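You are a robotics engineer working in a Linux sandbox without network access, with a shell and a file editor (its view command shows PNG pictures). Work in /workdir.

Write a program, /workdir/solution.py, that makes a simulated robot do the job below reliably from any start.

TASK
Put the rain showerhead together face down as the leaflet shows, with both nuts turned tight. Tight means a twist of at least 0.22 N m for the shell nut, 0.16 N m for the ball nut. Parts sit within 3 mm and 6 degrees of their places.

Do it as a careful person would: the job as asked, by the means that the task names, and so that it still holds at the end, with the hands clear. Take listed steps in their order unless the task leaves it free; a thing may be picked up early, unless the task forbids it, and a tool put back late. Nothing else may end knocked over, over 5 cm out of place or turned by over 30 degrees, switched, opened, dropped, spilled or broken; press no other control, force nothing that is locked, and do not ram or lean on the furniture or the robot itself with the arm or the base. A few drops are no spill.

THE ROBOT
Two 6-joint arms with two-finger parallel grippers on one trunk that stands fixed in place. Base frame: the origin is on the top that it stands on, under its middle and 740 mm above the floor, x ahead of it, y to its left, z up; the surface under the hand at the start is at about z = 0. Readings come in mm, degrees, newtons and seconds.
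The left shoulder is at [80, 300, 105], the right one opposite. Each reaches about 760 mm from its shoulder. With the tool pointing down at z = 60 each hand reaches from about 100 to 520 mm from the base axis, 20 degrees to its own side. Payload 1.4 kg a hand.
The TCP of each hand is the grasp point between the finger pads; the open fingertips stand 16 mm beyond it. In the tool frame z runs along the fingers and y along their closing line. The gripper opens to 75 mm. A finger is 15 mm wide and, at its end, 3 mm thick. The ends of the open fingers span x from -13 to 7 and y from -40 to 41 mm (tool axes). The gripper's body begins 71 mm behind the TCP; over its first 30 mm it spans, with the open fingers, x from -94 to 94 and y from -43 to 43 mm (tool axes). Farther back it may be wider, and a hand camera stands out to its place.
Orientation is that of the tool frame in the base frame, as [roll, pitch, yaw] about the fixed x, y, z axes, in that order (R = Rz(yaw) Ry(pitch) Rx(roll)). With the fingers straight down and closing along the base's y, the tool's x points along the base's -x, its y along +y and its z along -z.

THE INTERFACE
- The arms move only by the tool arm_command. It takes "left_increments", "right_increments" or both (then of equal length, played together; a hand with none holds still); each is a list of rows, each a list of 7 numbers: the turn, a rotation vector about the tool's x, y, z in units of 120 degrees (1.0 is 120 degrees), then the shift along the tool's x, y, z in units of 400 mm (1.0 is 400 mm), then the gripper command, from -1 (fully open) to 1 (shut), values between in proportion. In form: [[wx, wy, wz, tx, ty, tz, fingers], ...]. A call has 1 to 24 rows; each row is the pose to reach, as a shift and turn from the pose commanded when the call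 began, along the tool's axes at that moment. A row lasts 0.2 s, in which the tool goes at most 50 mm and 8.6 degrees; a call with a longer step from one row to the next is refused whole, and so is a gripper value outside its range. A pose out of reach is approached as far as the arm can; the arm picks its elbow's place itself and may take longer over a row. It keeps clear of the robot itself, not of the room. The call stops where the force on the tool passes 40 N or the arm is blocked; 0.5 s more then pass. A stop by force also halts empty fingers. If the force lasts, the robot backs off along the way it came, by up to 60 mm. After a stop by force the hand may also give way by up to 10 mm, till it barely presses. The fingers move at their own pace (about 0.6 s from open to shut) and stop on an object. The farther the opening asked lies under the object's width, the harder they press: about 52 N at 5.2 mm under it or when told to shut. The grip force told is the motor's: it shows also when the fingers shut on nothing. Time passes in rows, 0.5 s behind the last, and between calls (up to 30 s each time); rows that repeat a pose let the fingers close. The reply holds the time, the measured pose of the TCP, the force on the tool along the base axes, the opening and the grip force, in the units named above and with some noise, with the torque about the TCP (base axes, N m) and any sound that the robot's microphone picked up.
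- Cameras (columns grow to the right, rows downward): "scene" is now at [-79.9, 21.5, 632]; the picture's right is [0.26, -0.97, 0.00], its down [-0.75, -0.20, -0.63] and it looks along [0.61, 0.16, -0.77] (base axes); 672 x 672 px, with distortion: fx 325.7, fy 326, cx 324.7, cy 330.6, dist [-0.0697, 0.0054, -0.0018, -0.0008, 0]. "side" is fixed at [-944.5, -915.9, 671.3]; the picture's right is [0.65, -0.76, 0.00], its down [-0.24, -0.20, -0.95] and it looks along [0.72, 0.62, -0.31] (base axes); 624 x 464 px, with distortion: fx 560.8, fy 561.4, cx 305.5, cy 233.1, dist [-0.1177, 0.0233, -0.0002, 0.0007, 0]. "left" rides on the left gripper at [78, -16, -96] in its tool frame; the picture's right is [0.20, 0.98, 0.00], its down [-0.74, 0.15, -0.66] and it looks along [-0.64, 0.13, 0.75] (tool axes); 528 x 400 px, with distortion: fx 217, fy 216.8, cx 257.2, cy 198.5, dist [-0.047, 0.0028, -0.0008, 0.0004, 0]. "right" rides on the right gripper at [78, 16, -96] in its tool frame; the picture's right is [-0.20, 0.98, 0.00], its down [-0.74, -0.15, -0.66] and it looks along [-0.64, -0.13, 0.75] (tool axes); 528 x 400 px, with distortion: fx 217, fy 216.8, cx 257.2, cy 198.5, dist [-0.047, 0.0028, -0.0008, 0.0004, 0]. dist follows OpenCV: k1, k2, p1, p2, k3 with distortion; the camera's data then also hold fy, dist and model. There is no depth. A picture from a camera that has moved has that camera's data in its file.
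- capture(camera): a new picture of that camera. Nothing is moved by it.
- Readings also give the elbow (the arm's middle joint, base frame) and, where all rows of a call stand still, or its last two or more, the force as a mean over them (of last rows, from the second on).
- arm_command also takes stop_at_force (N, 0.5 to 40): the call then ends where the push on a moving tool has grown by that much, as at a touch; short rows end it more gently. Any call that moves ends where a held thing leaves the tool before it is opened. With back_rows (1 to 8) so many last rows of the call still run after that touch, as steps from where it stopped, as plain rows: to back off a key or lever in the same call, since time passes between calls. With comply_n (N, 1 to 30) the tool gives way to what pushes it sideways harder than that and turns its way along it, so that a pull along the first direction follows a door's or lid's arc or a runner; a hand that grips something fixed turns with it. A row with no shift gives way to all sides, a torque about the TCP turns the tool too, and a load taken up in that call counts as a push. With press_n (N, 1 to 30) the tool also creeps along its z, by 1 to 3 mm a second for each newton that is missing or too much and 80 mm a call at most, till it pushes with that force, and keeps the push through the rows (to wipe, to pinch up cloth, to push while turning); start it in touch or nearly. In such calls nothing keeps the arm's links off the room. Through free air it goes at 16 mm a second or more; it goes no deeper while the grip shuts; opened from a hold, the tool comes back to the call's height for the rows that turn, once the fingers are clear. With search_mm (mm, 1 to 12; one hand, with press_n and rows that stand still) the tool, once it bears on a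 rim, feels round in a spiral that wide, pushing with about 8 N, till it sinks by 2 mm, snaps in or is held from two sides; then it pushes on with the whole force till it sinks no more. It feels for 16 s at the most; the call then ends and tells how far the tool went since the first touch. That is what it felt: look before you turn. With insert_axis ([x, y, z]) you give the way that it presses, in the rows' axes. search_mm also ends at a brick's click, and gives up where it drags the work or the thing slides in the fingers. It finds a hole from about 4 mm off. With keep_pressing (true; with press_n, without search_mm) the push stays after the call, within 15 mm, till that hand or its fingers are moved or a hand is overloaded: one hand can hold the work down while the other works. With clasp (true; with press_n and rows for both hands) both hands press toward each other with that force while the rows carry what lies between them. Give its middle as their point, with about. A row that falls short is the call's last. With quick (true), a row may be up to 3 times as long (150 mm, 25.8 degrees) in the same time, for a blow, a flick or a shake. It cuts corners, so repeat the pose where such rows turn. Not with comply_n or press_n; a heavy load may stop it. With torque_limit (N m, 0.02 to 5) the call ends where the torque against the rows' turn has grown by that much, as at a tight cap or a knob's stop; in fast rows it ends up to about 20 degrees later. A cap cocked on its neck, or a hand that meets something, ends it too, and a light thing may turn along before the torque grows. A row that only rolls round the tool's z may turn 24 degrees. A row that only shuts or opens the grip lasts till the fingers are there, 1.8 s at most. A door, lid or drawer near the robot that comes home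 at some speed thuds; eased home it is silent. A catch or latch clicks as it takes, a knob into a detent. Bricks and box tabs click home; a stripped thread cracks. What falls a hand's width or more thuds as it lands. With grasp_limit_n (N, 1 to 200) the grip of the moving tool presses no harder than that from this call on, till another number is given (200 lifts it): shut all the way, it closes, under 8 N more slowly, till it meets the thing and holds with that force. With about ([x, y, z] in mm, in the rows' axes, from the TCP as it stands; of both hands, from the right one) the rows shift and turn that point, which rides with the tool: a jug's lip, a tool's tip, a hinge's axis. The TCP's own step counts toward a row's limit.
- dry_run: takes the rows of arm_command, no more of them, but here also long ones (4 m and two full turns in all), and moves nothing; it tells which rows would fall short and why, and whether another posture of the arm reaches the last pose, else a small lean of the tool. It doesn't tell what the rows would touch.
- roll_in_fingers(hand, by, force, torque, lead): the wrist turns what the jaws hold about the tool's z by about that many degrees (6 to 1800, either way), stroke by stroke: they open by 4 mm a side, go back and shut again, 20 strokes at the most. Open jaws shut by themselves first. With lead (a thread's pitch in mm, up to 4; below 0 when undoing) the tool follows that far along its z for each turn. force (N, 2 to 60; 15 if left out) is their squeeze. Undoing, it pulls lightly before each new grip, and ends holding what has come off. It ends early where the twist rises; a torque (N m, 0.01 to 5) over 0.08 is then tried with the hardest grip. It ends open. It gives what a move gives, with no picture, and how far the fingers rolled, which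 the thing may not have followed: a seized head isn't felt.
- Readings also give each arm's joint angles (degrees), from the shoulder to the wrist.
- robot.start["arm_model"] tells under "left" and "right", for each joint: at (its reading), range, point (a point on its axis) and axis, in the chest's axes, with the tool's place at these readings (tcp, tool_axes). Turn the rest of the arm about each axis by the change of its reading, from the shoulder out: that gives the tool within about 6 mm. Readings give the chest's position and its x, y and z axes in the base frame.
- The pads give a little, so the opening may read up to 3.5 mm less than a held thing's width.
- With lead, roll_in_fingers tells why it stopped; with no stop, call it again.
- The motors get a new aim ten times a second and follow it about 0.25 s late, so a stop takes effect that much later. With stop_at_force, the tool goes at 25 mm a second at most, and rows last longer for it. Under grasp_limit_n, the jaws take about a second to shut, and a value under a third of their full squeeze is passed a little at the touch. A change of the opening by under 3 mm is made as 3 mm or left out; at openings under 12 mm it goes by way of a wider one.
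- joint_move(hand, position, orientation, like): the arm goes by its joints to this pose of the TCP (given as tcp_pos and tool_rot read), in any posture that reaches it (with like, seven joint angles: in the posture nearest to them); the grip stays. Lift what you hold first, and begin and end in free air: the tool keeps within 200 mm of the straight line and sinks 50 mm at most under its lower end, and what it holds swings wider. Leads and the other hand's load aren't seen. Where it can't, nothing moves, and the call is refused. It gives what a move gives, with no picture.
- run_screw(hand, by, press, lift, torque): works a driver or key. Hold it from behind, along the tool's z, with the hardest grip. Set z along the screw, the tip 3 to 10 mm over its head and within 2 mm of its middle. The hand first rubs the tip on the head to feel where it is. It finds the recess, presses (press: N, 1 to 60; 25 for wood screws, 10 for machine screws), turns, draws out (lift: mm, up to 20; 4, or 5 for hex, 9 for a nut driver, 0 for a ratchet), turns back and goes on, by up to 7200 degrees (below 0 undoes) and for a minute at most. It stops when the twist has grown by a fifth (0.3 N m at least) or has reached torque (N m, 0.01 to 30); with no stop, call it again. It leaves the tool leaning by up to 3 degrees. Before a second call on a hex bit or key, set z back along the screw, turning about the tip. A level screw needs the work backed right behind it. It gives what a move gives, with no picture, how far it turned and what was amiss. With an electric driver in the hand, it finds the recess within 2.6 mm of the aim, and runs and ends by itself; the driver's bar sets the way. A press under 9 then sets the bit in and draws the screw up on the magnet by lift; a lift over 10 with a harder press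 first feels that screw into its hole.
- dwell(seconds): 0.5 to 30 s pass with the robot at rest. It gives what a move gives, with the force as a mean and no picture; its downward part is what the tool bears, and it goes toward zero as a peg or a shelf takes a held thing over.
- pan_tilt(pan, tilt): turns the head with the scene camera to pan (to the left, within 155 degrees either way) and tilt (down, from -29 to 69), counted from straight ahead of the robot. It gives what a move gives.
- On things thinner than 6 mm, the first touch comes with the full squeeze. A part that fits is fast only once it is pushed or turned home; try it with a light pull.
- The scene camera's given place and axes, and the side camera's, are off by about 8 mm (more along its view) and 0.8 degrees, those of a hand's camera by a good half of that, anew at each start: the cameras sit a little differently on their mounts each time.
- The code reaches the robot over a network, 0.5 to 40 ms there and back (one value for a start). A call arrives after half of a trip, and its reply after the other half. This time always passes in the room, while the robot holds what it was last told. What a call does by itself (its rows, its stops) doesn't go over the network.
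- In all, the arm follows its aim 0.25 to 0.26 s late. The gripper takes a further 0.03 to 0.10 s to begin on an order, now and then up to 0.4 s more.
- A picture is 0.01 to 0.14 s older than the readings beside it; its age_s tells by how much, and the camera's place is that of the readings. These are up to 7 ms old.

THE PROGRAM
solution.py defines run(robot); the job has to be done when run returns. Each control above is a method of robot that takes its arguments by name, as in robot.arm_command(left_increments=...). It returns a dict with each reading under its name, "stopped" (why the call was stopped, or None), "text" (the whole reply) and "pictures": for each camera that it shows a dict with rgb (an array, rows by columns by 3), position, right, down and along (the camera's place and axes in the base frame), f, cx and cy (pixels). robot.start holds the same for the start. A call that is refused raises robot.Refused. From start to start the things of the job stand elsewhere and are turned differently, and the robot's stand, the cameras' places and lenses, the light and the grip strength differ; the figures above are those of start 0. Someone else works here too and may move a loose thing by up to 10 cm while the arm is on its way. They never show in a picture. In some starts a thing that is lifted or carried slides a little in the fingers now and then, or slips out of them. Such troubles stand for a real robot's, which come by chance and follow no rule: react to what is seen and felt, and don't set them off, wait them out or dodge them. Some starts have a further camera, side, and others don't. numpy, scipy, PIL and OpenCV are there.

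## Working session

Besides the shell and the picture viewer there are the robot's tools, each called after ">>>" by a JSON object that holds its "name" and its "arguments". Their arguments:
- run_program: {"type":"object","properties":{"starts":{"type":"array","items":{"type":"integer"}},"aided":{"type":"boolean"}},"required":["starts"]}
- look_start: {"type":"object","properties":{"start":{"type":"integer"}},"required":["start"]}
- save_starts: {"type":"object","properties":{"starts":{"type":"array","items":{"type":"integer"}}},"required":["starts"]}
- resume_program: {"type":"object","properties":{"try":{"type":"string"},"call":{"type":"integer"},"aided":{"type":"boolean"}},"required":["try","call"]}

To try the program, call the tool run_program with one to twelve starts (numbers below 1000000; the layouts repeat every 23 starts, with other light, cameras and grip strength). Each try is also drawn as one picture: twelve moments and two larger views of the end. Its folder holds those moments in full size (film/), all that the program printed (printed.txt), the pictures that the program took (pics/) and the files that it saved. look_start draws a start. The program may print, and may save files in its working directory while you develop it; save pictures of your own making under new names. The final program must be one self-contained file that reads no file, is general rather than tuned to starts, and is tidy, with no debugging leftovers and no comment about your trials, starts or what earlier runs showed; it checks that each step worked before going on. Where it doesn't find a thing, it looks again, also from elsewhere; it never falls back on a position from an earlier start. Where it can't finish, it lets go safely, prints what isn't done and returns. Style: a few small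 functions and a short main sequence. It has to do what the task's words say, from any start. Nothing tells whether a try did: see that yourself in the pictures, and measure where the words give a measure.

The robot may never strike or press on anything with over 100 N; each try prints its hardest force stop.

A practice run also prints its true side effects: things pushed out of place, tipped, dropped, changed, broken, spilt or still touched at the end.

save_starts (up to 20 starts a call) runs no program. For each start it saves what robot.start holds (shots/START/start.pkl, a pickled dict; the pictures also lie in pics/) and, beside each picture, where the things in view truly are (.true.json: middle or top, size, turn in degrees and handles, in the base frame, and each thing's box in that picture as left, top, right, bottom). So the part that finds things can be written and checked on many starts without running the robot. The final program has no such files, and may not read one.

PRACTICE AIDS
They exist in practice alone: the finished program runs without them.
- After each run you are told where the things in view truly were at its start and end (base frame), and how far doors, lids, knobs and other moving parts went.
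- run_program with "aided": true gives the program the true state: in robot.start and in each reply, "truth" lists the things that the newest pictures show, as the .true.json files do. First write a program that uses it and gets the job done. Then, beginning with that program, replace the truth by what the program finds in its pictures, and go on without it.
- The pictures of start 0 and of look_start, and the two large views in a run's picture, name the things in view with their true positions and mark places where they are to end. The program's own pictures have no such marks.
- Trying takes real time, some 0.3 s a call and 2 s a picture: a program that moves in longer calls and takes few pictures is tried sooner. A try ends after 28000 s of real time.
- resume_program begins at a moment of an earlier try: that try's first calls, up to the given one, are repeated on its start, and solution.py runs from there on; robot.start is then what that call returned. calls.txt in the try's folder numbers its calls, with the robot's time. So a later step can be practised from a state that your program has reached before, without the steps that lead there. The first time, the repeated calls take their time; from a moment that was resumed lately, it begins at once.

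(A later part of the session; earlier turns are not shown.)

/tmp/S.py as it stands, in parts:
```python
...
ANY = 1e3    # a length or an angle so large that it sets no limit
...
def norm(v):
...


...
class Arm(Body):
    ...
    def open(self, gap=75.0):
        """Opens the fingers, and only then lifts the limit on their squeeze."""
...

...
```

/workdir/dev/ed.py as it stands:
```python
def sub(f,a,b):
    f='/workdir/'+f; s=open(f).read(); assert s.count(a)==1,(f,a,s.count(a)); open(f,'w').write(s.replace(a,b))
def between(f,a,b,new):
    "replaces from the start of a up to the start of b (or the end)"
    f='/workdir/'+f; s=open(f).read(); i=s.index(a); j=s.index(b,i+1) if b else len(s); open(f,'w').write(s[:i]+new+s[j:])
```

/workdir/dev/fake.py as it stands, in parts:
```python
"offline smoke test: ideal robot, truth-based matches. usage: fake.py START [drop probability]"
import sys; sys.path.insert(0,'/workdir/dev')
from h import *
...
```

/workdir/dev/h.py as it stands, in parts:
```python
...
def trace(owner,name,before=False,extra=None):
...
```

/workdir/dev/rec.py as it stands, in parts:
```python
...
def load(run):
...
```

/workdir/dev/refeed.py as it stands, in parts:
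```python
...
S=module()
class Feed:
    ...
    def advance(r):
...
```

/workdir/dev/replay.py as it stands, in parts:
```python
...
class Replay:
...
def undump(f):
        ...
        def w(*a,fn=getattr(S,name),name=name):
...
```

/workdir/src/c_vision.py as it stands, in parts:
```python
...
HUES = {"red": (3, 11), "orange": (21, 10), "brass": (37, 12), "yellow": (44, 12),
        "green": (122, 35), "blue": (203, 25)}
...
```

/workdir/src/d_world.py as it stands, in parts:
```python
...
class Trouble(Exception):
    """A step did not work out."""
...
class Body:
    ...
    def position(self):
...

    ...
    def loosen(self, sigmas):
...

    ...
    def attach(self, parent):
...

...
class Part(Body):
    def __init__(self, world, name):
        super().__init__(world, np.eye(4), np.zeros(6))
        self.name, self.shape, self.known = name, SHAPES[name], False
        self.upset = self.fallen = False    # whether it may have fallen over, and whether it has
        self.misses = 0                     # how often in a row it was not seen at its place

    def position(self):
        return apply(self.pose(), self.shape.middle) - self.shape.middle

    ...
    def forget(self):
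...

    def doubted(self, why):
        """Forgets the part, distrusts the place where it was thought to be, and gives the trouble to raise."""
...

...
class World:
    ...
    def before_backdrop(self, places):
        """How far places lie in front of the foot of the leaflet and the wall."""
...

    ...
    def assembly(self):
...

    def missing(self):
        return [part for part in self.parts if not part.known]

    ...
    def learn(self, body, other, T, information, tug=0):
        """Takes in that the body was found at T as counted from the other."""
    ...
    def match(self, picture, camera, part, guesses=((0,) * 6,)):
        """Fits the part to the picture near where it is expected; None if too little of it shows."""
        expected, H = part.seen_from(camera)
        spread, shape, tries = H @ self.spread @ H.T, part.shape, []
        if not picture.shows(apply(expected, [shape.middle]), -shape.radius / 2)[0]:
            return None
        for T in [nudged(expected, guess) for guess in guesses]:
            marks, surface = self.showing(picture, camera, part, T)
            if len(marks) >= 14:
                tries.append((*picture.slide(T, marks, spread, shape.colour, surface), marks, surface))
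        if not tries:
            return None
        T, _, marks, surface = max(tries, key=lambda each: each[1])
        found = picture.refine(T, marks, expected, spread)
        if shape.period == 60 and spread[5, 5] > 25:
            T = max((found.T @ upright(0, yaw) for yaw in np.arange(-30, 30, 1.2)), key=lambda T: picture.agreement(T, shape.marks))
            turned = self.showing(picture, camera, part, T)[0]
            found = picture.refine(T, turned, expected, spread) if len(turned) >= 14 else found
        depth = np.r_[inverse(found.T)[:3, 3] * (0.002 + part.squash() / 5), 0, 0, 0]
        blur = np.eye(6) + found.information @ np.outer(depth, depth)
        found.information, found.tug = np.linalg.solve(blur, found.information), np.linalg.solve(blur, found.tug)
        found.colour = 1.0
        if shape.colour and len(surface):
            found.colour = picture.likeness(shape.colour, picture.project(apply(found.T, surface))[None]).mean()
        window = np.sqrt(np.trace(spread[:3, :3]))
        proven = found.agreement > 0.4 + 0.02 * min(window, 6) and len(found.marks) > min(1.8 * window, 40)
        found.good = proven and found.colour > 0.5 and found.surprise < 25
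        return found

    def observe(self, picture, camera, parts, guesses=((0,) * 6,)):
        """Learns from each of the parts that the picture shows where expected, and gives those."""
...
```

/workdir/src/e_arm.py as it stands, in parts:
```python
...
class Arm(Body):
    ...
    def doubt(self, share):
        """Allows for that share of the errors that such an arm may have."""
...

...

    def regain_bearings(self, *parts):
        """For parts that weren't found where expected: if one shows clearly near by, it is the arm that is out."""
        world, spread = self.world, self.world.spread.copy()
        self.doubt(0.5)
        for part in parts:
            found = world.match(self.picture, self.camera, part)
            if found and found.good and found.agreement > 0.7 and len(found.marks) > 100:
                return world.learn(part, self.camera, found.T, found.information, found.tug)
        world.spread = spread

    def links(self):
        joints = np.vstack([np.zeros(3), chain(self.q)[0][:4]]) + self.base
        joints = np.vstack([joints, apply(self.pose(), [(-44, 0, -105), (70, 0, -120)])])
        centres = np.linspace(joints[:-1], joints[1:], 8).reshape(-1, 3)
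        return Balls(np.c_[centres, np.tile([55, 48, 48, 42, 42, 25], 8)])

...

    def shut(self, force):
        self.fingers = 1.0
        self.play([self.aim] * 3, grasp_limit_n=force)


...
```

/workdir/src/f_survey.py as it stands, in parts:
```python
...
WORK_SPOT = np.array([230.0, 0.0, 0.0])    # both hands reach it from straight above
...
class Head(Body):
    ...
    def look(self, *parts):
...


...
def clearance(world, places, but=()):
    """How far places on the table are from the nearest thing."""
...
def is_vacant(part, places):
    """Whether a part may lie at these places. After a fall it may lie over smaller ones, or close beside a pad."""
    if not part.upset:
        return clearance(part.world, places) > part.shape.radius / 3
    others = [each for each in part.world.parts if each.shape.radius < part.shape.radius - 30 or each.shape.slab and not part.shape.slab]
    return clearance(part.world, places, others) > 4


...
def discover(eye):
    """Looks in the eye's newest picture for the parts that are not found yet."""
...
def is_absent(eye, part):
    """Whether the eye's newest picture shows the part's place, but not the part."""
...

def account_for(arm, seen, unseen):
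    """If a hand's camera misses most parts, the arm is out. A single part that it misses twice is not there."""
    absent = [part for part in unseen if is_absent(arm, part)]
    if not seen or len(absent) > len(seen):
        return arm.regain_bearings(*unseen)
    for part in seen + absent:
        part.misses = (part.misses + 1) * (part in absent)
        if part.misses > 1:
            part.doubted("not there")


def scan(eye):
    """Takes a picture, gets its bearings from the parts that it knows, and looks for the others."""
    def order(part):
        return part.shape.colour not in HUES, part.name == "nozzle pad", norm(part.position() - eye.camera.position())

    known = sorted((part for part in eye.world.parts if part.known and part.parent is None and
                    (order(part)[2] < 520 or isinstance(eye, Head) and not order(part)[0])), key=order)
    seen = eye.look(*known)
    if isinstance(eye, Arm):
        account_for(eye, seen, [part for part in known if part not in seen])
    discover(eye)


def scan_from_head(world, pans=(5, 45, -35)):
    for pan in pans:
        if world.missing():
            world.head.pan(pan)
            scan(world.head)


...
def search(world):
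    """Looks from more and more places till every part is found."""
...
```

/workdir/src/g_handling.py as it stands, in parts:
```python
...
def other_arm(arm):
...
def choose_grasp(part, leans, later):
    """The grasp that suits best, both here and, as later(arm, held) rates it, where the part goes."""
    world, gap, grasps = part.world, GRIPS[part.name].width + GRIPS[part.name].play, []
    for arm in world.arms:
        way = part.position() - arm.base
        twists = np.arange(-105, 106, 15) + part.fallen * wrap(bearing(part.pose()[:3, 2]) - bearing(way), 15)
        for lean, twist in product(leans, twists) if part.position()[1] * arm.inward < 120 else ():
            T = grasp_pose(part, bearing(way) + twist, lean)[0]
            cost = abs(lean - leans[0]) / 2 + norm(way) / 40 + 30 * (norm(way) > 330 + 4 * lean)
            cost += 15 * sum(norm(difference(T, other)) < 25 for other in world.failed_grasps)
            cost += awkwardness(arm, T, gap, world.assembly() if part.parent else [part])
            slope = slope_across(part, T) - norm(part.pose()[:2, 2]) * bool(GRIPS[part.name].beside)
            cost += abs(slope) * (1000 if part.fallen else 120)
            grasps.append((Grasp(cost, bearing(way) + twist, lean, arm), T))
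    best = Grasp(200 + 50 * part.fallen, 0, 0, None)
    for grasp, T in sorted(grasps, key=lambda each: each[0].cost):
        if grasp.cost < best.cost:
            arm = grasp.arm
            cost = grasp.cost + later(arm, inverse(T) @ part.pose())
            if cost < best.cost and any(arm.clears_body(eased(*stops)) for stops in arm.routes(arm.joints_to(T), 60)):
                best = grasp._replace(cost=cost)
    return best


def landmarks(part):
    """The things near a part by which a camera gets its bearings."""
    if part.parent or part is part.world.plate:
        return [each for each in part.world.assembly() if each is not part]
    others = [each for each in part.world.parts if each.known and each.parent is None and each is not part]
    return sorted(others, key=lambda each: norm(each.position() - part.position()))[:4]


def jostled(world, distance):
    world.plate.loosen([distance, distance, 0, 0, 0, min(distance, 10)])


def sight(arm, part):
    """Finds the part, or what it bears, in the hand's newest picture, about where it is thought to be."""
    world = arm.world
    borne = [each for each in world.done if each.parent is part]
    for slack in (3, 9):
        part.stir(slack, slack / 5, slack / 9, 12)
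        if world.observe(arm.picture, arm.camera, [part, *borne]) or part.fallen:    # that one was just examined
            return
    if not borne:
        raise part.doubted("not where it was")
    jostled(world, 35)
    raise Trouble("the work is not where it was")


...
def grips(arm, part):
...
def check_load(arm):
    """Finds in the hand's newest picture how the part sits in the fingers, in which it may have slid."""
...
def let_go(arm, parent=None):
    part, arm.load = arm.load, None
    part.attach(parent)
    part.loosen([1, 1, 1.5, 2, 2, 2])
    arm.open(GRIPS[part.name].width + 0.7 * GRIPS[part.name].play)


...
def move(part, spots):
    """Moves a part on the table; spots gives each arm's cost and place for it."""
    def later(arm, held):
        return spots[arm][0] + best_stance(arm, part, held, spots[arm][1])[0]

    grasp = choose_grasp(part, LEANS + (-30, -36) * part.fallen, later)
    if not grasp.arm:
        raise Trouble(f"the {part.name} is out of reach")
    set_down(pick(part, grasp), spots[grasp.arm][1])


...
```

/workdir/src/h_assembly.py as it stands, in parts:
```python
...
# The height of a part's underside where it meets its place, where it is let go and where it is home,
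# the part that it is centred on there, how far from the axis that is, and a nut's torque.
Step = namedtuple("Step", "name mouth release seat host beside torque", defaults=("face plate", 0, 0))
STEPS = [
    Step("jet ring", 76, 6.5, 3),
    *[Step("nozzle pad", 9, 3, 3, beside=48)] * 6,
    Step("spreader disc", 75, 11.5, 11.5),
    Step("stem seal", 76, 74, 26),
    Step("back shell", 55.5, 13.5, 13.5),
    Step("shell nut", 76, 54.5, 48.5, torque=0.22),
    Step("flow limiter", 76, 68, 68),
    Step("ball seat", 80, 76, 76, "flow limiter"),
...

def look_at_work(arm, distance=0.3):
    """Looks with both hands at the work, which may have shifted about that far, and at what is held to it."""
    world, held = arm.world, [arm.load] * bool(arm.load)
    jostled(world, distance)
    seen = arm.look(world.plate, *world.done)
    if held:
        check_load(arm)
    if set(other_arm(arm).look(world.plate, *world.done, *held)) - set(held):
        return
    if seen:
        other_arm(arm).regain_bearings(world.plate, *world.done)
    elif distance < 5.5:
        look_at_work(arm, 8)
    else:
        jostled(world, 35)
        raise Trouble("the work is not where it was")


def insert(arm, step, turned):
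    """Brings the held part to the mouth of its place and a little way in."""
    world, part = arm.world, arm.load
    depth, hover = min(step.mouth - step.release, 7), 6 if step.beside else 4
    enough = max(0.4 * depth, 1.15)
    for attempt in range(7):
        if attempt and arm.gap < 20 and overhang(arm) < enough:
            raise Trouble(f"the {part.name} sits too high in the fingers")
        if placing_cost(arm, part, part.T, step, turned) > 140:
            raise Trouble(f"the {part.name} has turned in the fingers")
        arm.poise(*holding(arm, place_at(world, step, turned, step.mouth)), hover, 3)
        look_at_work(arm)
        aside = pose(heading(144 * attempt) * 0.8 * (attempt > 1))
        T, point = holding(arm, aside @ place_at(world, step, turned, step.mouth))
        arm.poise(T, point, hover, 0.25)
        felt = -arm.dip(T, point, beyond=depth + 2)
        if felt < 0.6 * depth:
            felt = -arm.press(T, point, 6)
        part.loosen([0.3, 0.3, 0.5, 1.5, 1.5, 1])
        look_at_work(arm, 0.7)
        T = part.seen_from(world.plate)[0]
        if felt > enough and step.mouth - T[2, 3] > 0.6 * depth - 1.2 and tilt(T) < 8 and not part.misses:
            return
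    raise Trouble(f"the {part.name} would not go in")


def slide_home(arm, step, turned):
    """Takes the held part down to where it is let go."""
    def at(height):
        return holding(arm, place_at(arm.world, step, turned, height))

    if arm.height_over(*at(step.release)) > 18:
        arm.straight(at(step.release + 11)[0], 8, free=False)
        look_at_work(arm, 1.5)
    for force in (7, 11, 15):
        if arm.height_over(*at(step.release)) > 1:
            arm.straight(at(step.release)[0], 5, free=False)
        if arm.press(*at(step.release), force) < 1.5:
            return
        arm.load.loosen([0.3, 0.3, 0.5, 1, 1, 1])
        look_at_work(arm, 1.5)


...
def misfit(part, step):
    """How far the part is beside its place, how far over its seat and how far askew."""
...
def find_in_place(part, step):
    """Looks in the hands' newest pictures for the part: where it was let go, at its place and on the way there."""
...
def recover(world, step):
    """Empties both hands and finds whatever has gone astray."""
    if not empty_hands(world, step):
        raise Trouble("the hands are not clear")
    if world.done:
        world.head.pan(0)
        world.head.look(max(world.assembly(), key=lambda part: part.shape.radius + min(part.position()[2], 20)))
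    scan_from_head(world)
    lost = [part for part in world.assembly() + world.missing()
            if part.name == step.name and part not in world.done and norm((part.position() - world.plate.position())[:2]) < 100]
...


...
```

```bash
cd /workdir/dev; cat > /tmp/e.py <<'E'
import sys; sys.path.insert(0,'/workdir/dev')
from ed import *
sub('src/d_world.py','''    def missing(self):''','''    def work(self):
        """The plate and the parts that are done, the plainest to see first."""
        return sorted([self.plate, *self.done], key=lambda part: "shell" not in part.name)

    def on_table(self):
        return [self.work()[0] if part is self.plate else part for part in self.parts if part.known and not part.parent]

    def missing(self):''')
sub('src/d_world.py','''        found.good = proven and found.colour > 0.5 and found.surprise < 25
''','''        likely = found.surprise < min(2 * (found.agreement - 0.3) * len(found.marks), 25)
        found.good = proven and likely and found.colour > 0.5
''')
between('src/e_arm.py','    def regain_bearings','    def links','''    def regain_bearings(self, parts, proof):
        """For parts that weren't found where expected: gives whether one shows near by, so that it is the arm that is out."""
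        world, spread = self.world, self.world.spread.copy()
        self.doubt(0.5)
        for part in parts:
            found = world.match(self.picture, self.camera, part)
            if found and found.good and found.agreement > proof and len(found.marks) > 90:
                world.learn(part, self.camera, found.T, found.information, found.tug)
                return True
        world.spread = spread
        return False

''')
between('src/f_survey.py','def account_for','def scan_from_head','''def account_for(arm, seen, unseen):
    """If a hand's camera misses most parts, the arm is out. A loose part that it misses twice is not there."""
    world, absent = arm.world, [part for part in unseen if is_absent(arm, part)]
    if not seen or len(absent) > len(seen):
        arm.regain_bearings(unseen, 0.7)
        return
    for part in seen + absent:
        part.misses = (part.misses + 1) * (part in absent)
        if part.misses > 1 and not (world.done and part in world.work()):
            part.doubted("not there")


def scan(eye):
    """Takes a picture, gets its bearings from the parts that it knows, and looks for the others."""
    def order(part):
        return part.shape.colour not in HUES, part.name == "nozzle pad", norm(part.position() - eye.camera.position())

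    known = [part for part in eye.world.on_table() if order(part)[2] < 520 or isinstance(eye, Head) and not order(part)[0]]
    seen = eye.look(*sorted(known, key=order))
    if isinstance(eye, Arm):
        account_for(eye, seen, sorted(set(known) - set(seen), key=order))
    discover(eye)


''')
between('src/g_handling.py','def landmarks','def jostled','''def landmarks(part):
    """The things near a part by which a camera gets its bearings."""
    if part in part.world.assembly():
        return [each for each in part.world.work() if each is not part]
    others = [each for each in part.world.on_table() if each is not part]
    return sorted(others, key=lambda each: norm(each.position() - part.position()))[:4]


''')
sub('src/g_handling.py','''    borne = [each for each in world.done if each.parent is part]
''','''    wanted = world.work() if part is world.plate else [part]
''')
sub('src/g_handling.py','arm.camera, [part, *borne])','arm.camera, wanted)')
sub('src/g_handling.py','    if not borne:\n','    if wanted == [part]:\n')
between('src/h_assembly.py','def look_at_work','def insert','''def look_at_work(arm, distance=0.3):
    """Looks with both hands at the work, which may have shifted about that far, and at what is held to it."""
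    world, helper = arm.world, other_arm(arm)
    main, *details = world.work()
    for slack in (distance, 8):
        jostled(world, slack)
        seeing = [each for each in (arm, helper) if each.look(main)]
        if seeing:
            break
    else:
        jostled(world, 35)
        raise Trouble("the work is not where it was")
    seeing = [each for each in (arm, helper) if each in seeing or each.regain_bearings([main], 0.55)]
    for each in seeing:
        world.observe(each.picture, each.camera, details)
    if arm.load:
        check_load(arm)
        world.observe(helper.picture, helper.camera, [arm.load] * (helper in seeing))


''')
between('src/h_assembly.py','    lost = [part for part in world.assembly()','        for arm in world.arms:\n            watch','''    lost = [part for part in world.parts if part.name == step.name and part not in world.done
            and (part.parent or part.fallen or not part.known) and norm((part.left_at - world.plate.position())[:2]) < 100]
    if lost and world.plate.known and norm(world.plate.position() - WORK_SPOT) < 80:
''')
E
python /tmp/e.py; grep -n "forget()\|doubted(" ../src/*.py
```

```text
../src/d_world.py:102:    def doubted(self, why):
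../src/d_world.py:105:        self.forget()
../src/f_survey.py:126:    part.forget()
../src/f_survey.py:172:            part.doubted("not there")
../src/g_handling.py:94:        raise part.doubted("not where it was")
../src/g_handling.py:111:        part.forget()
../src/g_handling.py:115:            raise part.doubted("out of reach")
../src/g_handling.py:125:        raise part.doubted("not where it was")
../src/g_handling.py:311:    part.forget()
../src/h_assembly.py:214:        part.forget()
../src/h_assembly.py:369:        arm.load.forget()
```

```bash
cd /workdir/dev; cat > /tmp/e.py <<'E'
import sys; sys.path.insert(0,'/workdir/dev')
from ed import *
sub('src/d_world.py','''not seen at its place
''','''not seen at its place
        self.left_at = np.full(3, ANY)      # where a hand last had it
''')
sub('src/e_arm.py','''    def shut(self, force):''','''    def unload(self):
        part, self.load = self.load, None
        part.left_at = part.position()
        return part

    def shut(self, force):''')
sub('src/g_handling.py','    part, arm.load = arm.load, None\n','    part = arm.unload()\n')
sub('src/h_assembly.py','''        arm.load.forget()
        arm.load = None
''','''        arm.unload().forget()
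''')
sub('src/g_handling.py','''    if not grasp.arm:
        raise Trouble(f"the {part.name} is out of reach")
    set_down''','''    if not grasp.arm:
        raise part.doubted("out of reach") if part.fallen else Trouble(f"the {part.name} is out of reach")
    set_down''')
sub('src/f_survey.py','    return clearance(part.world, places, others) > 4','    return (clearance(part.world, places, others) > 4) & (part.world.before_backdrop(places) > 18)')
E
python /tmp/e.py; cat > refeed2.py <<'E'
"from a checkpoint: feeds the recorded moves and picture pairs of one step to the current look_at_work. usage: refeed2.py DUMP nlooks"
from refeed import *
def go(f,looks):
    (arm,*_),_=undump(f); w=arm.world; run=re.search(r'\d{3}_start\d+',f).group(); r=Feed('/workdir/runs/'+run,int(f[-8:-4]),w)
    for p in w.parts: p.__dict__.pop('squash',0)
    for a in w.arms: a.robot=r
    m=S.World.match
    def mm(s,pic,cam,part,*a):
        f=m(s,pic,cam,part,*a)
        if f: print(f"{cam.parent.hand[0]}:{'' if f.good else '#'}{part.name[:1]+part.name.split()[1][:3]} {f.agreement:.2f}/{f.surprise:.0f}/{len(f.marks)}",end=' ')
        return f
    S.World.match=mm
    for k in range(looks):
        if r.advance()!=[arm.hand,S.other_arm(arm).hand]: break
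        if arm.load and not S.grips(arm,arm.load): p=arm.unload(); p.attach(w.plate); p.loosen([1,1,1.5,2,2,2])
        S.look_at_work(arm,1.5); print('\n  ',r.n,w.plate.position())
    S.World.match=m
    if not arm.load and len(w.assembly())>len(w.work()):
        p=[p for p in w.assembly() if p not in w.work()][0]; step=S.STEPS[len(w.done)]; S.find_in_place(p,step); print(p.name,np.round(S.misfit(p,step),1))
import re
go(sys.argv[1],int(sys.argv[2]))
E
ONLY="ball nut" FIRST=1 python replay.py 056_start94 slide_home; ls ../dumps/slide_home*056*; python refeed2.py ../dumps/slide_home_056_start94_0889.pkl 4
```

```text
056_start94 889 of 1570
../dumps/slide_home_056_start94_0889.pkl
l:bshe 0.71/1/107 r:bshe 0.82/0/133 l:snut 0.69/1/87 l:bjoi 0.62/3/60 r:snut 0.71/1/96 r:fpla 0.56/2/32 r:#bsea 0.62/6/21 r:bjoi 0.56/5/61 l:bnut 0.76/1/66 r:bnut 0.78/8/72 
   892 [226.6   7.8   0.3]
l:bshe 0.72/1/109 r:bshe 0.78/0/134 l:snut 0.58/1/84 l:bjoi 0.56/17/67 r:snut 0.73/3/96 r:fpla 0.42/2/20 r:bjoi 0.52/6/66 l:bnut 0.73/0/65 r:bnut 0.55/1/65 
   897 [228.7   7.2   0.2]
l:bshe 0.66/5/108 r:bshe 0.79/1/134 l:snut 0.65/1/85 l:bjoi 0.63/19/67 r:snut 0.72/5/95 r:#fpla 0.39/1/19 r:bjoi 0.49/5/66 l:bnut 0.76/0/66 r:bnut 0.66/3/67 
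   902 [229.7   6.6   0.2]
l:bshe 0.68/4/107 r:bshe 0.79/1/134 l:snut 0.65/1/92 l:fpla 0.63/1/22 l:#bsea 0.53/3/44 r:snut 0.78/1/95 r:#fpla 0.26/12/32 r:#bsea 0.35/8/46 r:bjoi 0.67/3/36 
   910 [228.3   7.3   0.2]
ball nut [0.6 3.7 0.5]
```

```bash
cd /workdir/dev; for f in ../runs/05[2346]_*/trace.txt; do grep -B3 -A1 "TEXT.*out of reach" $f | grep -v "^--" | cut -c1-200 | sed "s|^|$(echo $f | cut -c9-20) |" | tail -5; done | head -90
```

```text
053_start100 1340 1359    TEXT left hand out of reach, approached as far as the arm can: row 2 (row 2: the arm would meet the robot's body; short by 8.0 mm and 3.0 degrees)
053_start100 1341 1359   !travel Trouble('the left arm refused: it found no way there; nothing moved')
053_start100 1341 1359  >set_down L [ 73.8 -94.8   0. ]
053_start100 1367 1361    TEXT left hand out of reach, approached as far as the arm can: row 2 (row 2: the arm would meet the robot's body; short by 8.0 mm and 3.0 degrees)
053_start100 1368 1361   !travel Trouble('the left arm refused: it found no way there; nothing moved')
053_start73/  288  314   travel R [ 187.9 -235.9   65.6] = None [3] [-1.1  1.2 -0.6]
053_start73/  290  315   look R fllimi:0.95/0 stseal:0.90/2
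053_start73/  290  315   look R nopad:0.81/0
053_start73/  291  316    TEXT right hand out of reach, approached as far as the arm can: row 5 (row 5: the arm would meet the robot's body; short by 10.0 mm and 1.0 degrees)
053_start73/  292  317   !poise Trouble('the right arm stopped: out of reach')
054_start83/  885  944   travel L [ 72.1 -63.3  51.4] = None [25] [ 1.7  1.8 -1.3]
054_start83/  887  944   look L
054_start83/  887  944   look L baseat:0.94/1
054_start83/  888  946    TEXT left hand out of reach, approached as far as the arm can: row 5 (row 5: the arm would meet the robot's body; short by 7.0 mm and 0.0 degrees)
054_start83/  889  947   !poise Trouble('the left arm stopped: out of reach')
054_start87/  153  183   look L faplat:0.67/1
054_start87/  153  183   load 0.48/2/70 0.48/2/70 0.67/10/40 [ -5.3  -3.    1.5   7.5 -16.4   3.5]
054_start87/  154  183   look R faplat:0.60/0 #jering:0.28/13/c0.7
054_start87/  155  185   TEXT left hand out of reach, approached as far as the arm can: row 6 (row 6: the arm would meet the other arm; short by 3.0 mm and 4.0 degrees)
054_start87/  156  186  !slide_home Trouble('the left arm stopped: out of reach')
056_start89/  179  199   TEXT left hand out of reach, approached as far as the arm can: row 2 (row 2: the arm would meet the other arm; short by 14.0 mm and 1.0 degrees)
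056_start89/  180  199  !inspect Trouble('the left arm stopped: out of reach')
056_start89/  180  199 >recover . jet_ring
056_start89/  182  201  TEXT left hand out of reach, approached as far as the arm can: row 1 (row 1: the arm would meet the other arm; short by 4.0 mm and 1.0 degrees)
056_start89/  186  206  travel R [ 249.3 -316.6  140. ] = None [2] [-1.6  0.2 -0.8]
056_start91/  258  285   travel R [ 164.1 -209.5   65.3] = None [3] [1.2 0.8 0.5]
056_start91/  260  286   look R nopad:0.91/2
056_start91/  260  286   look R nopad:0.85/0
056_start91/  261  288    TEXT right hand out of reach, approached as far as the arm can: row 5 (row 5: the arm would meet the robot's body; short by 9.0 mm and 1.0 degrees)
056_start91/  262  288   !poise Trouble('the right arm stopped: out of reach')
056_start93/  160  186   look L faplat:0.64/1
056_start93/  160  186   load 0.58/6/80 #0.34/3/80 0.78/1/44 [ 2.  -0.8 -2.  -2.6 -6.   0.7]
056_start93/  161  186   look R faplat:0.58/1 #jering:0.25/32
056_start93/  162  187   TEXT left hand out of reach, approached as far as the arm can: row 4 (row 4: the arm would meet the other arm; short by 4.0 mm and 5.0 degrees)
056_start93/  163  188  !slide_home Trouble('the left arm stopped: out of reach')
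056_start96/  231  262   travel R [ 190.3 -232.8   65.8] = None [3] [-1.2 -1.8 -0.6]
056_start96/  233  263   look R fllimi:0.92/0 stseal:0.92/3 faplat:0.63/1
056_start96/  233  263   look R nopad:0.84/0
056_start96/  234  264    TEXT right hand out of reach, approached as far as the arm can: row 5 (row 5: the arm would meet the robot's body; short by 6.0 mm and 1.0 degrees)
056_start96/  235  265   !poise Trouble('the right arm stopped: out of reach')
```

```bash
cd /workdir/dev; ./T 056_89 150 200 190 | head -40; ./T 056_93 140 200 190 | head -50
```

```text
 156 179 dip L [228.3 3.1 96.4] [1.5 -0. 20.8] 9 = -7.79 [1] [-7.9 0.2 0. ] [-1.7 2.4 -0.1] jet ring: est [230.7 0.8 72.2] tilt 1.5 true [229 1 75] y-65 t1
 157 179 look L faplat:0.69/0
 157 179 load 0.65/8/107 0.65/1/107 0.66/0/107 [0.2 -0.7 1.9 -1.9 -0.3 0. ]
 158 179 look R faplat:0.73/0 jering:0.79/2
 158 179 >slide_home L jet_ring 60
 160 181 look L faplat:0.66/1
 160 181 load #0.34/6/78 #0.43/1/78 0.58/9/33 [0. 0. 0. 0. 0. 0.]
 161 181 look R faplat:0.68/1 jering:0.59/1
 164 186 press L [228.6 3.1 23.5] [0. -0.1 17.4] 7 = 2.63 [2] [3.3 0.1 -0.1] jet ring: est [231.1 -0.5 13.8] tilt 0.7 true [230 0 13] y-65 t3
 165 186 look L faplat:0.66/1
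 165 186 load #0.41/2/56 #0.36/3/56 0.81/5/39 [-2. 5.7 1.6 -8.3 -2.6 3.1]
 166 186 look R faplat:0.66/0 #jering:0.25/11/c0.8
 169 191 press L [234.4 -3.3 21.2] [5.7 -0.8 14.4] 11 = 3.30 [2] [3.3 -5.8 -1.6] jet ring: est [226.7 3.2 14.8] tilt 0.8 true [230 0 12] y-66 t6
 170 191 look L faplat:0.61/1
 170 191 load 0.48/6/81 0.49/2/81 0.62/2/35 [-0.1 -0.4 2.7 -8.7 -2.5 0.9]
 171 191 look R faplat:0.70/1 #jering:0.43/27/c0.7
 174 196 press L [235.5 -5. 17.7] [5.2 -1. 11.8] 15 = 6.81 [2] [6.6 -6.6 -1. ] jet ring: est [227.3 2.5 19.1] tilt 0.5 true [230 0 13] y-66 t7
 175 196 look L faplat:0.65/0
 175 196 load #0.42/20/90 #0.44/9/90 0.71/4/57 [0.5 -2.6 0.1 -18.1 -3.7 1.7]
 176 196 look R faplat:0.64/0 #jering:0.28/9/c0.5
 178 198 >inspect L jet_ring jet_ring
 179 199 TEXT left hand out of reach, approached as far as the arm can: row 2 (row 2: the arm would meet the other arm; short by 14.0 mm and 1.0 degrees)
 180 199 !inspect Trouble('the left arm stopped: out of reach')
 180 199 >recover . jet_ring
 182 201 TEXT left hand out of reach, approached as far as the arm can: row 1 (row 1: the arm would meet the other arm; short by 4.0 mm and 1.0 degrees)
 186 206 travel R [249.3 -316.6 140. ] [2] [-1.6 0.2 -0.8]
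 190 212 travel L [249.3 316.6 140. ] [2] [-0.5 0.1 -2.2]
 192 214 travel L [264.7 151.4 130.1] [2] [1.6 -0.6 3.4]
 192 214 watch L 76 [2] [-74.1 205.5 161.2]
 194 217 travel R [254.5 -152.6 132.1] [2] [-0.3 1. -0.6]
 194 217 watch R 76 [2] [-76.1 -204.7 157.4]
 195 217 look R faplat:0.77/0
 196 217 look L faplat:0.68/1
 196 217 find_in_place jet_ring jet_ring [0] (0.53,0.43,0.51) TRUE r 1.4 z [3.0, 12.0] y-66 t0 plate [230.0, 0.0] y-152
 196 217 >search .
 198 222 travel L [249.3 316.6 140. ] [2] [-0.5 2.2 -0.2]
 200 225 travel R [249.3 -316.6 140. ] [2] [1. 0.6 -0.6]
 200 225 >fit jet_ring jet_ring
 200 225 CHECKPOINT 200 nozzle pad
 200 225 >fit nozzle_pad nozzle_pad
 141 168 look L faplat:0.75/1
 141 168 load 0.71/2/122 0.70/1/122 0.70/0/122 [0.3 -0.1 -0.2 0. 0.2 0.2]
 142 168 look R faplat:0.64/1 jering:0.73/0
 146 174 dip L [228.9 2.3 94.1] [3.2 -0.1 17.9] 9 = -9.56 [1] [-9.7 0.8 0.1] [-2.2 3.7 -1.3] jet ring: est [229.8 0.9 70.5] tilt 2.3 true [228 -6 71] y-93 t6
 147 174 look L faplat:0.74/0
 147 174 load 0.51/14/97 0.55/2/97 0.62/1/90 [0.2 -0.1 0.7 -3. -6. -0. ]
 148 174 look R faplat:0.64/0 jering:0.56/1
 148 174 >slide_home L jet_ring 340
 150 176 look L faplat:0.69/1
 150 176 load 0.56/0/79 0.54/0/79 0.59/11/50 [-0.2 0.2 -0.1 -0. 0.2 -0.2]
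 151 176 look R faplat:0.55/0 jering:0.45/0
 154 181 press L [229.5 -0.3 23.9] [3.3 -0.1 17. ] 7 = 2.25 [2] [2.9 -0.1 0.3] jet ring: est [230. 0. 13.6] tilt 0.4 true [229 -6 13] y-93 t0
 155 181 look L faplat:0.70/1
 155 181 load 0.53/0/54 0.53/0/54 0.84/9/25 [-4.5 1. 1.3 -1.9 -8.9 4.3]
 156 181 look R faplat:0.55/0 #jering:0.57/91
 159 186 press L [232.9 -7. 21.5] [7.6 -1. 14.9] 11 = 3.23 [2] [3.4 -5.3 -0. ] jet ring: est [227.3 3.6 15.2] tilt 0.7 true [229 -6 13] y-97 t7
 160 186 look L faplat:0.64/1
 160 186 load 0.58/6/80 #0.34/3/80 0.78/1/44 [2. -0.8 -2. -2.6 -6. 0.7]
 161 186 look R faplat:0.58/1 #jering:0.25/32
 162 187 TEXT left hand out of reach, approached as far as the arm can: row 4 (row 4: the arm would meet the other arm; short by 4.0 mm and 5.0 degrees)
 163 188 !slide_home Trouble('the left arm stopped: out of reach')
 163 188 >recover . jet_ring
 166 191 travel R [249.3 -316.6 140. ] [2] [-1. 1. 0.3]
 167 194 >set_down L [342.5 149.8 0. ]
 168 198 travel L [349.6 147.4 41.1] [1] [1.4 -1.7 0.2]
 169 198 load 0.71/18/134 0.73/7/134 0.62/3/99 [2.6 -1. -0.6 -1.2 -1.4 6.1]
 171 201 dip L [347.2 147.5 16.5] [2.6 -0.3 17.1] 2 = 0.59 [1] [1.4 2.2 0.1] [-7.2 3.4 2.7] jet ring: est [344.7 148.6 4.7] tilt 0.6 true [346 142 5] y-60 t1
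 175 205 look L jering:0.65/0
 177 208 travel L [249.3 316.6 140. ] [2] [-0.1 -0.7 -0.5]
 177 208 >search .
 177 208 >fit jet_ring jet_ring
 178 208 choose_grasp jet_ring (15,25,0,35,-10) . = (9.52,-27.75,15,L) [1]
 178 208 >take_hold jet_ring (9.52,-27.75,15,L)
 180 211 travel L [343. 150.9 50.6] [2] [-0.6 0.9 -0.7]
 182 212 look L spdisc:0.93/3 bajoin:0.52/20
 182 212 look L jering:0.70/1
 184 214 look L jering:0.69/0
 185 215 dip L [341.4 148.7 19.9] [1.2 0. 16. ] = 1.29 [1] [1.2 1.2 0.8] [-2.1 2. 0.2] 
 186 218 shut L 4 [1] 44.90 4.70
 186 218 take_hold = L [8]
 188 219 load 0.81/0/122 [0.3 -0. -0.1 0. -0.2 -0.1]
 190 223 travel L [227.9 1. 110.4] [2] [1.8 1.3 -1.1]
 192 226 travel R [388.8 -167.9 131.2] [2] [0.2 -0.4 -0.4]
 192 226 watch R 76 [2] [126.7 -272.2 157.9]
 193 226 look L faplat:0.78/4
 193 226 load #0.58/49/122 0.67/6/122 0.67/1/122 [-0.4 0.2 -4.7 1.3 2.4 -0. ]
 194 226 look R faplat:0.63/1 jering:0.74/1
 194 226 >insert L jet_ring 0
 196 228 look L faplat:0.78/1
 196 228 load 0.72/2/127 0.72/1/127 0.72/0/127 [0.1 -0.1 -0.1 -0.1 -0.1 -0.2]
```

```bash
cd /workdir/dev; cat > presses.py <<'E'
import sys,re,glob,collections
R=collections.defaultdict(list)
for f in sorted(sum([glob.glob(f'/workdir/runs/{a}_*/trace.txt') for a in sys.argv[1:]],[])):
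    cur=None
    for l in open(f):
        if '>slide_home' in l: cur=[]; R[l.split()[-2]].append(cur)
        elif re.search(r'>\w|!',l): cur=None
        elif cur is not None and ' press ' in l:
            m=re.search(r'true \[.* (\d+)\] y\S+ t(\d+)',l); cur.append(f"{float(l.split('=')[1].split()[0]):.1f}"+(f'@{m.group(1)}' if m else ''))
for k,v in R.items():
    print(k,len(v),collections.Counter(map(len,v)),' | '.join(' '.join(c) for c in v if len(c)>1 or 'jet' in k)[:900])
E
python presses.py 052 053 054 056
```

```text
jet_ring 43 Counter({1: 23, 3: 13, 2: 5, 0: 2}) -0.9@10 | -0.5@11 | 1.7@13 1.0@12 | 0.8@12 | 1.8@13 1.3@13 | 1.5@12 | 0.6@12 | 5.6@17 4.7@17 3.6@17 | 3.2@14 3.0@14 2.6@14 | 0.2@18 | 1.2@12 | 3.1@14 2.9@14 2.4@15 | 0.3@11 | 1.4@12 | 2.3@13 1.5@13 | 3.0@15 2.0@15 1.9@15 | 2.9@14 2.2@13 2.0@13 | 4.8@14 2.1@14 1.7@14 | 0.5@12 | 1.1@12 |  | 2.2@13 1.9@14 1.3@14 | 0.1@12 | -1.1@9 | 1.4@13 | 2.6@14 2.3@14 1.9@14 | 1.8@13 5.7@13 3.0@13 | -0.8@9 |  | 1.5@13 0.1@13 | -1.0@10 | 2.6@13 3.3@12 6.8@13 | 0.9@12 | 1.7@13 3.6@12 2.7@13 | 3.5@15 2.0@15 1.2@14 | 2.2@13 3.2@13 | -2.4@9 | 1.8@13 2.9@12 1.1@12 | 1.2@11 | 1.3@12 | 0.7@12 | 0.1@12 | 0.6@11
nozzle_pad 242 Counter({1: 237, 2: 4, 3: 1}) 3.4@16 2.5@16 -0.5@13 | 1.6@15 -1.0@15 | 3.1@16 0.8@15 | 1.8@15 1.1@16 | 2.6@17 -0.7@17
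spreader_disc 40 Counter({1: 39, 2: 1}) 8.4@28 -1.6@19
back_shell 41 Counter({1: 40, 0: 1}) 
shell_nut 40 Counter({1: 40}) 
flow_limiter 40 Counter({1: 25, 3: 13, 2: 2}) 2.8@77 1.1@77 | 3.7@78 3.2@78 2.8@78 | 2.6@77 2.7@77 2.2@77 | 2.1@79 2.1@79 1.0@78 | 2.5@77 1.6@77 1.6@77 | 3.1@78 3.0@78 2.5@78 | 1.7@77 1.8@77 1.5@77 | 2.5@77 2.6@78 2.4@78 | 2.8@78 1.8@78 1.8@78 | 1.9@77 2.3@77 2.1@77 | 3.3@80 3.2@80 1.7@80 | 1.7@77 1.2@77 | 2.8@78 2.1@78 1.8@78 | 2.2@78 2.1@78 1.3@78 | 2.3@77 1.7@77 1.5@77
ball_seat 40 Counter({1: 40}) 
ball_joint 40 Counter({1: 40}) 
ball_nut 40 Counter({1: 39, 3: 1}) 1.9 2.3 1.2
inlet_strainer 39 Counter({1: 38, 2: 1}) 4.0@129 -1.9@121
```

```bash
cd /workdir/dev; grep -c ">ease_home" ../runs/05[2346]_*/trace.txt | grep -v ":0"; grep -h ">ease_home" ../runs/05[2346]_*/trace.txt; grep -h "find_in_place \(jet\|flow\)" ../runs/05[2346]_*/trace.txt | sed 's/.*find_in_place \(...\).*\] (\(.*\)) TRUE r \(.*\) z \(.*\]\) y.* t\(.*\) plate.*/\1 \2 \4 t\5/' | sort -t, -k2 -n | tail -12
```

```text
../runs/054_start84/trace.txt:1
 336  336  >ease_home nozzle_pad nozzle_pad
jet 0.75,0.47,0.80 [3.0, 12.0] t0
jet 0.76,0.52,0.69 [3.0, 12.0] t0
jet 0.25,0.53,0.62 [3.0, 12.0] t0
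jet 0.86,0.53,0.72 [3.0, 12.0] t0
jet 0.59,0.54,0.29 [3.0, 12.0] t0
jet 0.29,0.56,0.75 [3.0, 12.0] t0
jet 0.27,0.57,0.24 [3.0, 12.0] t0
jet 0.03,0.62,0.37 [3.0, 12.0] t0
jet 0.32,0.74,1.14 [3.0, 12.0] t0
jet 0.25,0.77,0.40 [3.0, 12.0] t0
jet 0.91,1.15,0.65 [3.0, 12.0] t0
jet 4.57,5.54,6.57 [3.0, 12.0] t0
```

```bash
cd /workdir/dev; cat > /tmp/e.py <<'E'
import sys; sys.path.insert(0,'/workdir/dev')
from ed import *
between('src/h_assembly.py','# the part that it is centred on','    *[Step("nozzle pad"','''# the part that it is centred on there, how far from the axis that is, a nut's torque,
# and how much higher the part may be let go: fingertips that meet a rim leave it to sink the last bit.
Step = namedtuple("Step", "name mouth release seat host beside torque short", defaults=("face plate", 0, 0, 1.5))
STEPS = [
    Step("jet ring", 76, 8, 3, short=4.5),
''')
sub('src/h_assembly.py','Step("flow limiter", 76, 68, 68)','Step("flow limiter", 76, 68, 68, short=4)')
sub('src/h_assembly.py','force) < 1.5:','force) < step.short:')
E
python /tmp/e.py; cd ..; (python dev/fake.py 14 & python dev/fake.py 21 0.01; wait) 2>&1 | tail -4; cd dev; cat sm.py | head -30; python sm.py 056 | cut -c1-260 | head -60
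```

```text
ball joint: the ball joint is not in the hand
laid ball joint -104 [394. 276.  10.]
ball nut: the ball nut is not in the hand
21 done 16 1151  932 TIME real 37.71 cpu 37.73
"summary of traced runs"
import sys,re,glob
for d in sorted(sum([glob.glob(f'/workdir/runs/{a}' if '_' in a else f'/workdir/runs/{a}_start*') for a in sys.argv[1:]],[])):
    L=open(d+'/trace.txt').read().split('\n'); E=[l for l in L if ' END ' in l]
    print('==',d[14:],'done',sum('True' in l for l in E),*[l for l in L if 'TIME' in l])
    step=''; tries=[]
    for l in L:
        if '>insert' in l: tries.append([l.split()[4].split('_')[1][:4],0]); on=1
        elif tries and on and re.search(r'slide_home|inspect|!',l): on=0
        elif tries and on and ' dip ' in l: tries[-1][1]+=1
        if re.search(r' !|TEXT|Error|>ease',l): print('  ',' '.join(l.split())[:190])
    print('   tries',' '.join(f'{a}{b}' for a,b in tries))
== 056_start89 done 16 1116 1292 TIME real 2653.09 cpu 72.33
   179 199 TEXT left hand out of reach, approached as far as the arm can: row 2 (row 2: the arm would meet the other arm; short by 14.0 mm and 1.0 degrees)
   180 199 !inspect Trouble('the left arm stopped: out of reach')
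   182 201 TEXT left hand out of reach, approached as far as the arm can: row 1 (row 1: the arm would meet the other arm; short by 4.0 mm and 1.0 degrees)
   tries ring1 pad1 pad1 pad1 pad1 pad1 pad1 disc1 seal1 shel1 nut1 limi1 seat2 join1 nut1 stra1
== 056_start90 done 16 1179 1436 TIME real 2839.59 cpu 79.95
   111 124 !take_hold Trouble('the nozzle pad is not where it was')
   tries ring1 pad1 pad1 pad1 pad1 pad1 pad1 disc1 seal1 shel1 nut1 limi1 seat1 join1 nut1 stra1
== 056_start91 done 16 1095 1329 TIME real 2768.91 cpu 70.51
   261 288 TEXT right hand out of reach, approached as far as the arm can: row 5 (row 5: the arm would meet the robot's body; short by 9.0 mm and 1.0 degrees)
   262 288 !poise Trouble('the right arm stopped: out of reach')
   tries ring1 pad1 pad1 pad1 pad1 pad1 pad1 disc1 seal1 shel1 nut1 limi1 seat1 join1 nut1 stra1
== 056_start92 done 16 1011 1252 TIME real 2615.73 cpu 70.85
   123 141 !take_hold Trouble('the jet ring is not where it was')
   tries ring1 pad1 pad1 pad1 pad1 pad1 pad1 disc1 seal1 shel1 nut1 limi1 seat1 join1 nut1 stra1
== 056_start93 done 16 1049 1273 TIME real 2609.13 cpu 70.76
   162 187 TEXT left hand out of reach, approached as far as the arm can: row 4 (row 4: the arm would meet the other arm; short by 4.0 mm and 5.0 degrees)
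   163 188 !slide_home Trouble('the left arm stopped: out of reach')
   tries ring1 ring1 pad1 pad1 pad1 pad1 pad1 pad1 disc1 seal1 shel1 nut1 limi1 seat1 join1 nut1 stra2
== 056_start94 done 14 1570 2016 TIME real 3185.50 cpu 396.52
   379 450 !take_hold Trouble('the nozzle pad is not where it was')
   482 566 !take_hold Trouble('the stem seal is not where it was')
   910 1106 !find_in_place Trouble('the ball nut is not at its place')
   982 1207 !examine Trouble('the ball nut is not where it was')
   1118 1391 !fit Trouble('the ball nut is nowhere to be seen')
   1252 1578 !fit Trouble('the ball nut is nowhere to be seen')
   1386 1772 !fit Trouble('the ball nut is nowhere to be seen')
   1524 1967 !move Trouble('the ball nut is out of reach')
   1536 1980 !move Trouble('the ball nut is out of reach')
   1549 1994 !move Trouble('the ball nut is out of reach')
   1563 2009 !move Trouble('the ball nut is out of reach')
   tries ring1 pad1 pad1 pad1 pad1 pad1 pad1 disc1 seal1 shel1 nut1 limi1 seat1 join1 nut1
== 056_start95 done 16 1087 1322 TIME real 2544.61 cpu 79.25
   tries ring1 pad1 pad1 pad1 pad1 pad1 pad1 disc1 seal1 shel1 nut1 limi1 seat1 join1 nut1 stra1
== 056_start96 done 16 1025 1238 TIME real 2496.15 cpu 70.34
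   234 264 TEXT right hand out of reach, approached as far as the arm can: row 5 (row 5: the arm would meet the robot's body; short by 6.0 mm and 1.0 degrees)
   235 265 !poise Trouble('the right arm stopped: out of reach')
   tries ring1 pad1 pad1 pad1 pad1 pad1 pad1 disc1 seal1 shel1 nut1 limi1 seat1 join1 nut1 stra1
== 056_start97 done 16 1010 1246 TIME real 2446.68 cpu 89.76
   436 486 TEXT heard: thud
   436 486 TEXT stopped in row 11 (left hand): the held thing left the tool; the commanded pose is now the measured one
   437 487 !travel Trouble('the left arm stopped: stopped in row 11 (left hand): the held thing left the tool; the commanded pose is now the measured one')
   tries ring1 pad1 pad1 pad1 pad1 pad1 pad1 disc1 seal1 shel1 nut1 limi1 seat1 join1 nut1 stra1
== 056_start98 done 16 1122 1336 TIME real 2676.91 cpu 75.49
   60 66 !take_hold Trouble('the jet ring is not where it was')
   tries ring1 pad3 pad1 pad1 pad1 pad1 pad1 disc1 seal2 shel1 nut1 limi1 seat1 join1 nut1 stra1
== 056_start99 done 16 1126 1326 TIME real 2595.34 cpu 72.61
   tries ring2 pad1 pad1 pad1 pad1 pad1 pad1 disc1 seal1 shel1 nut1 limi1 seat1 join1 nut1 stra1
```

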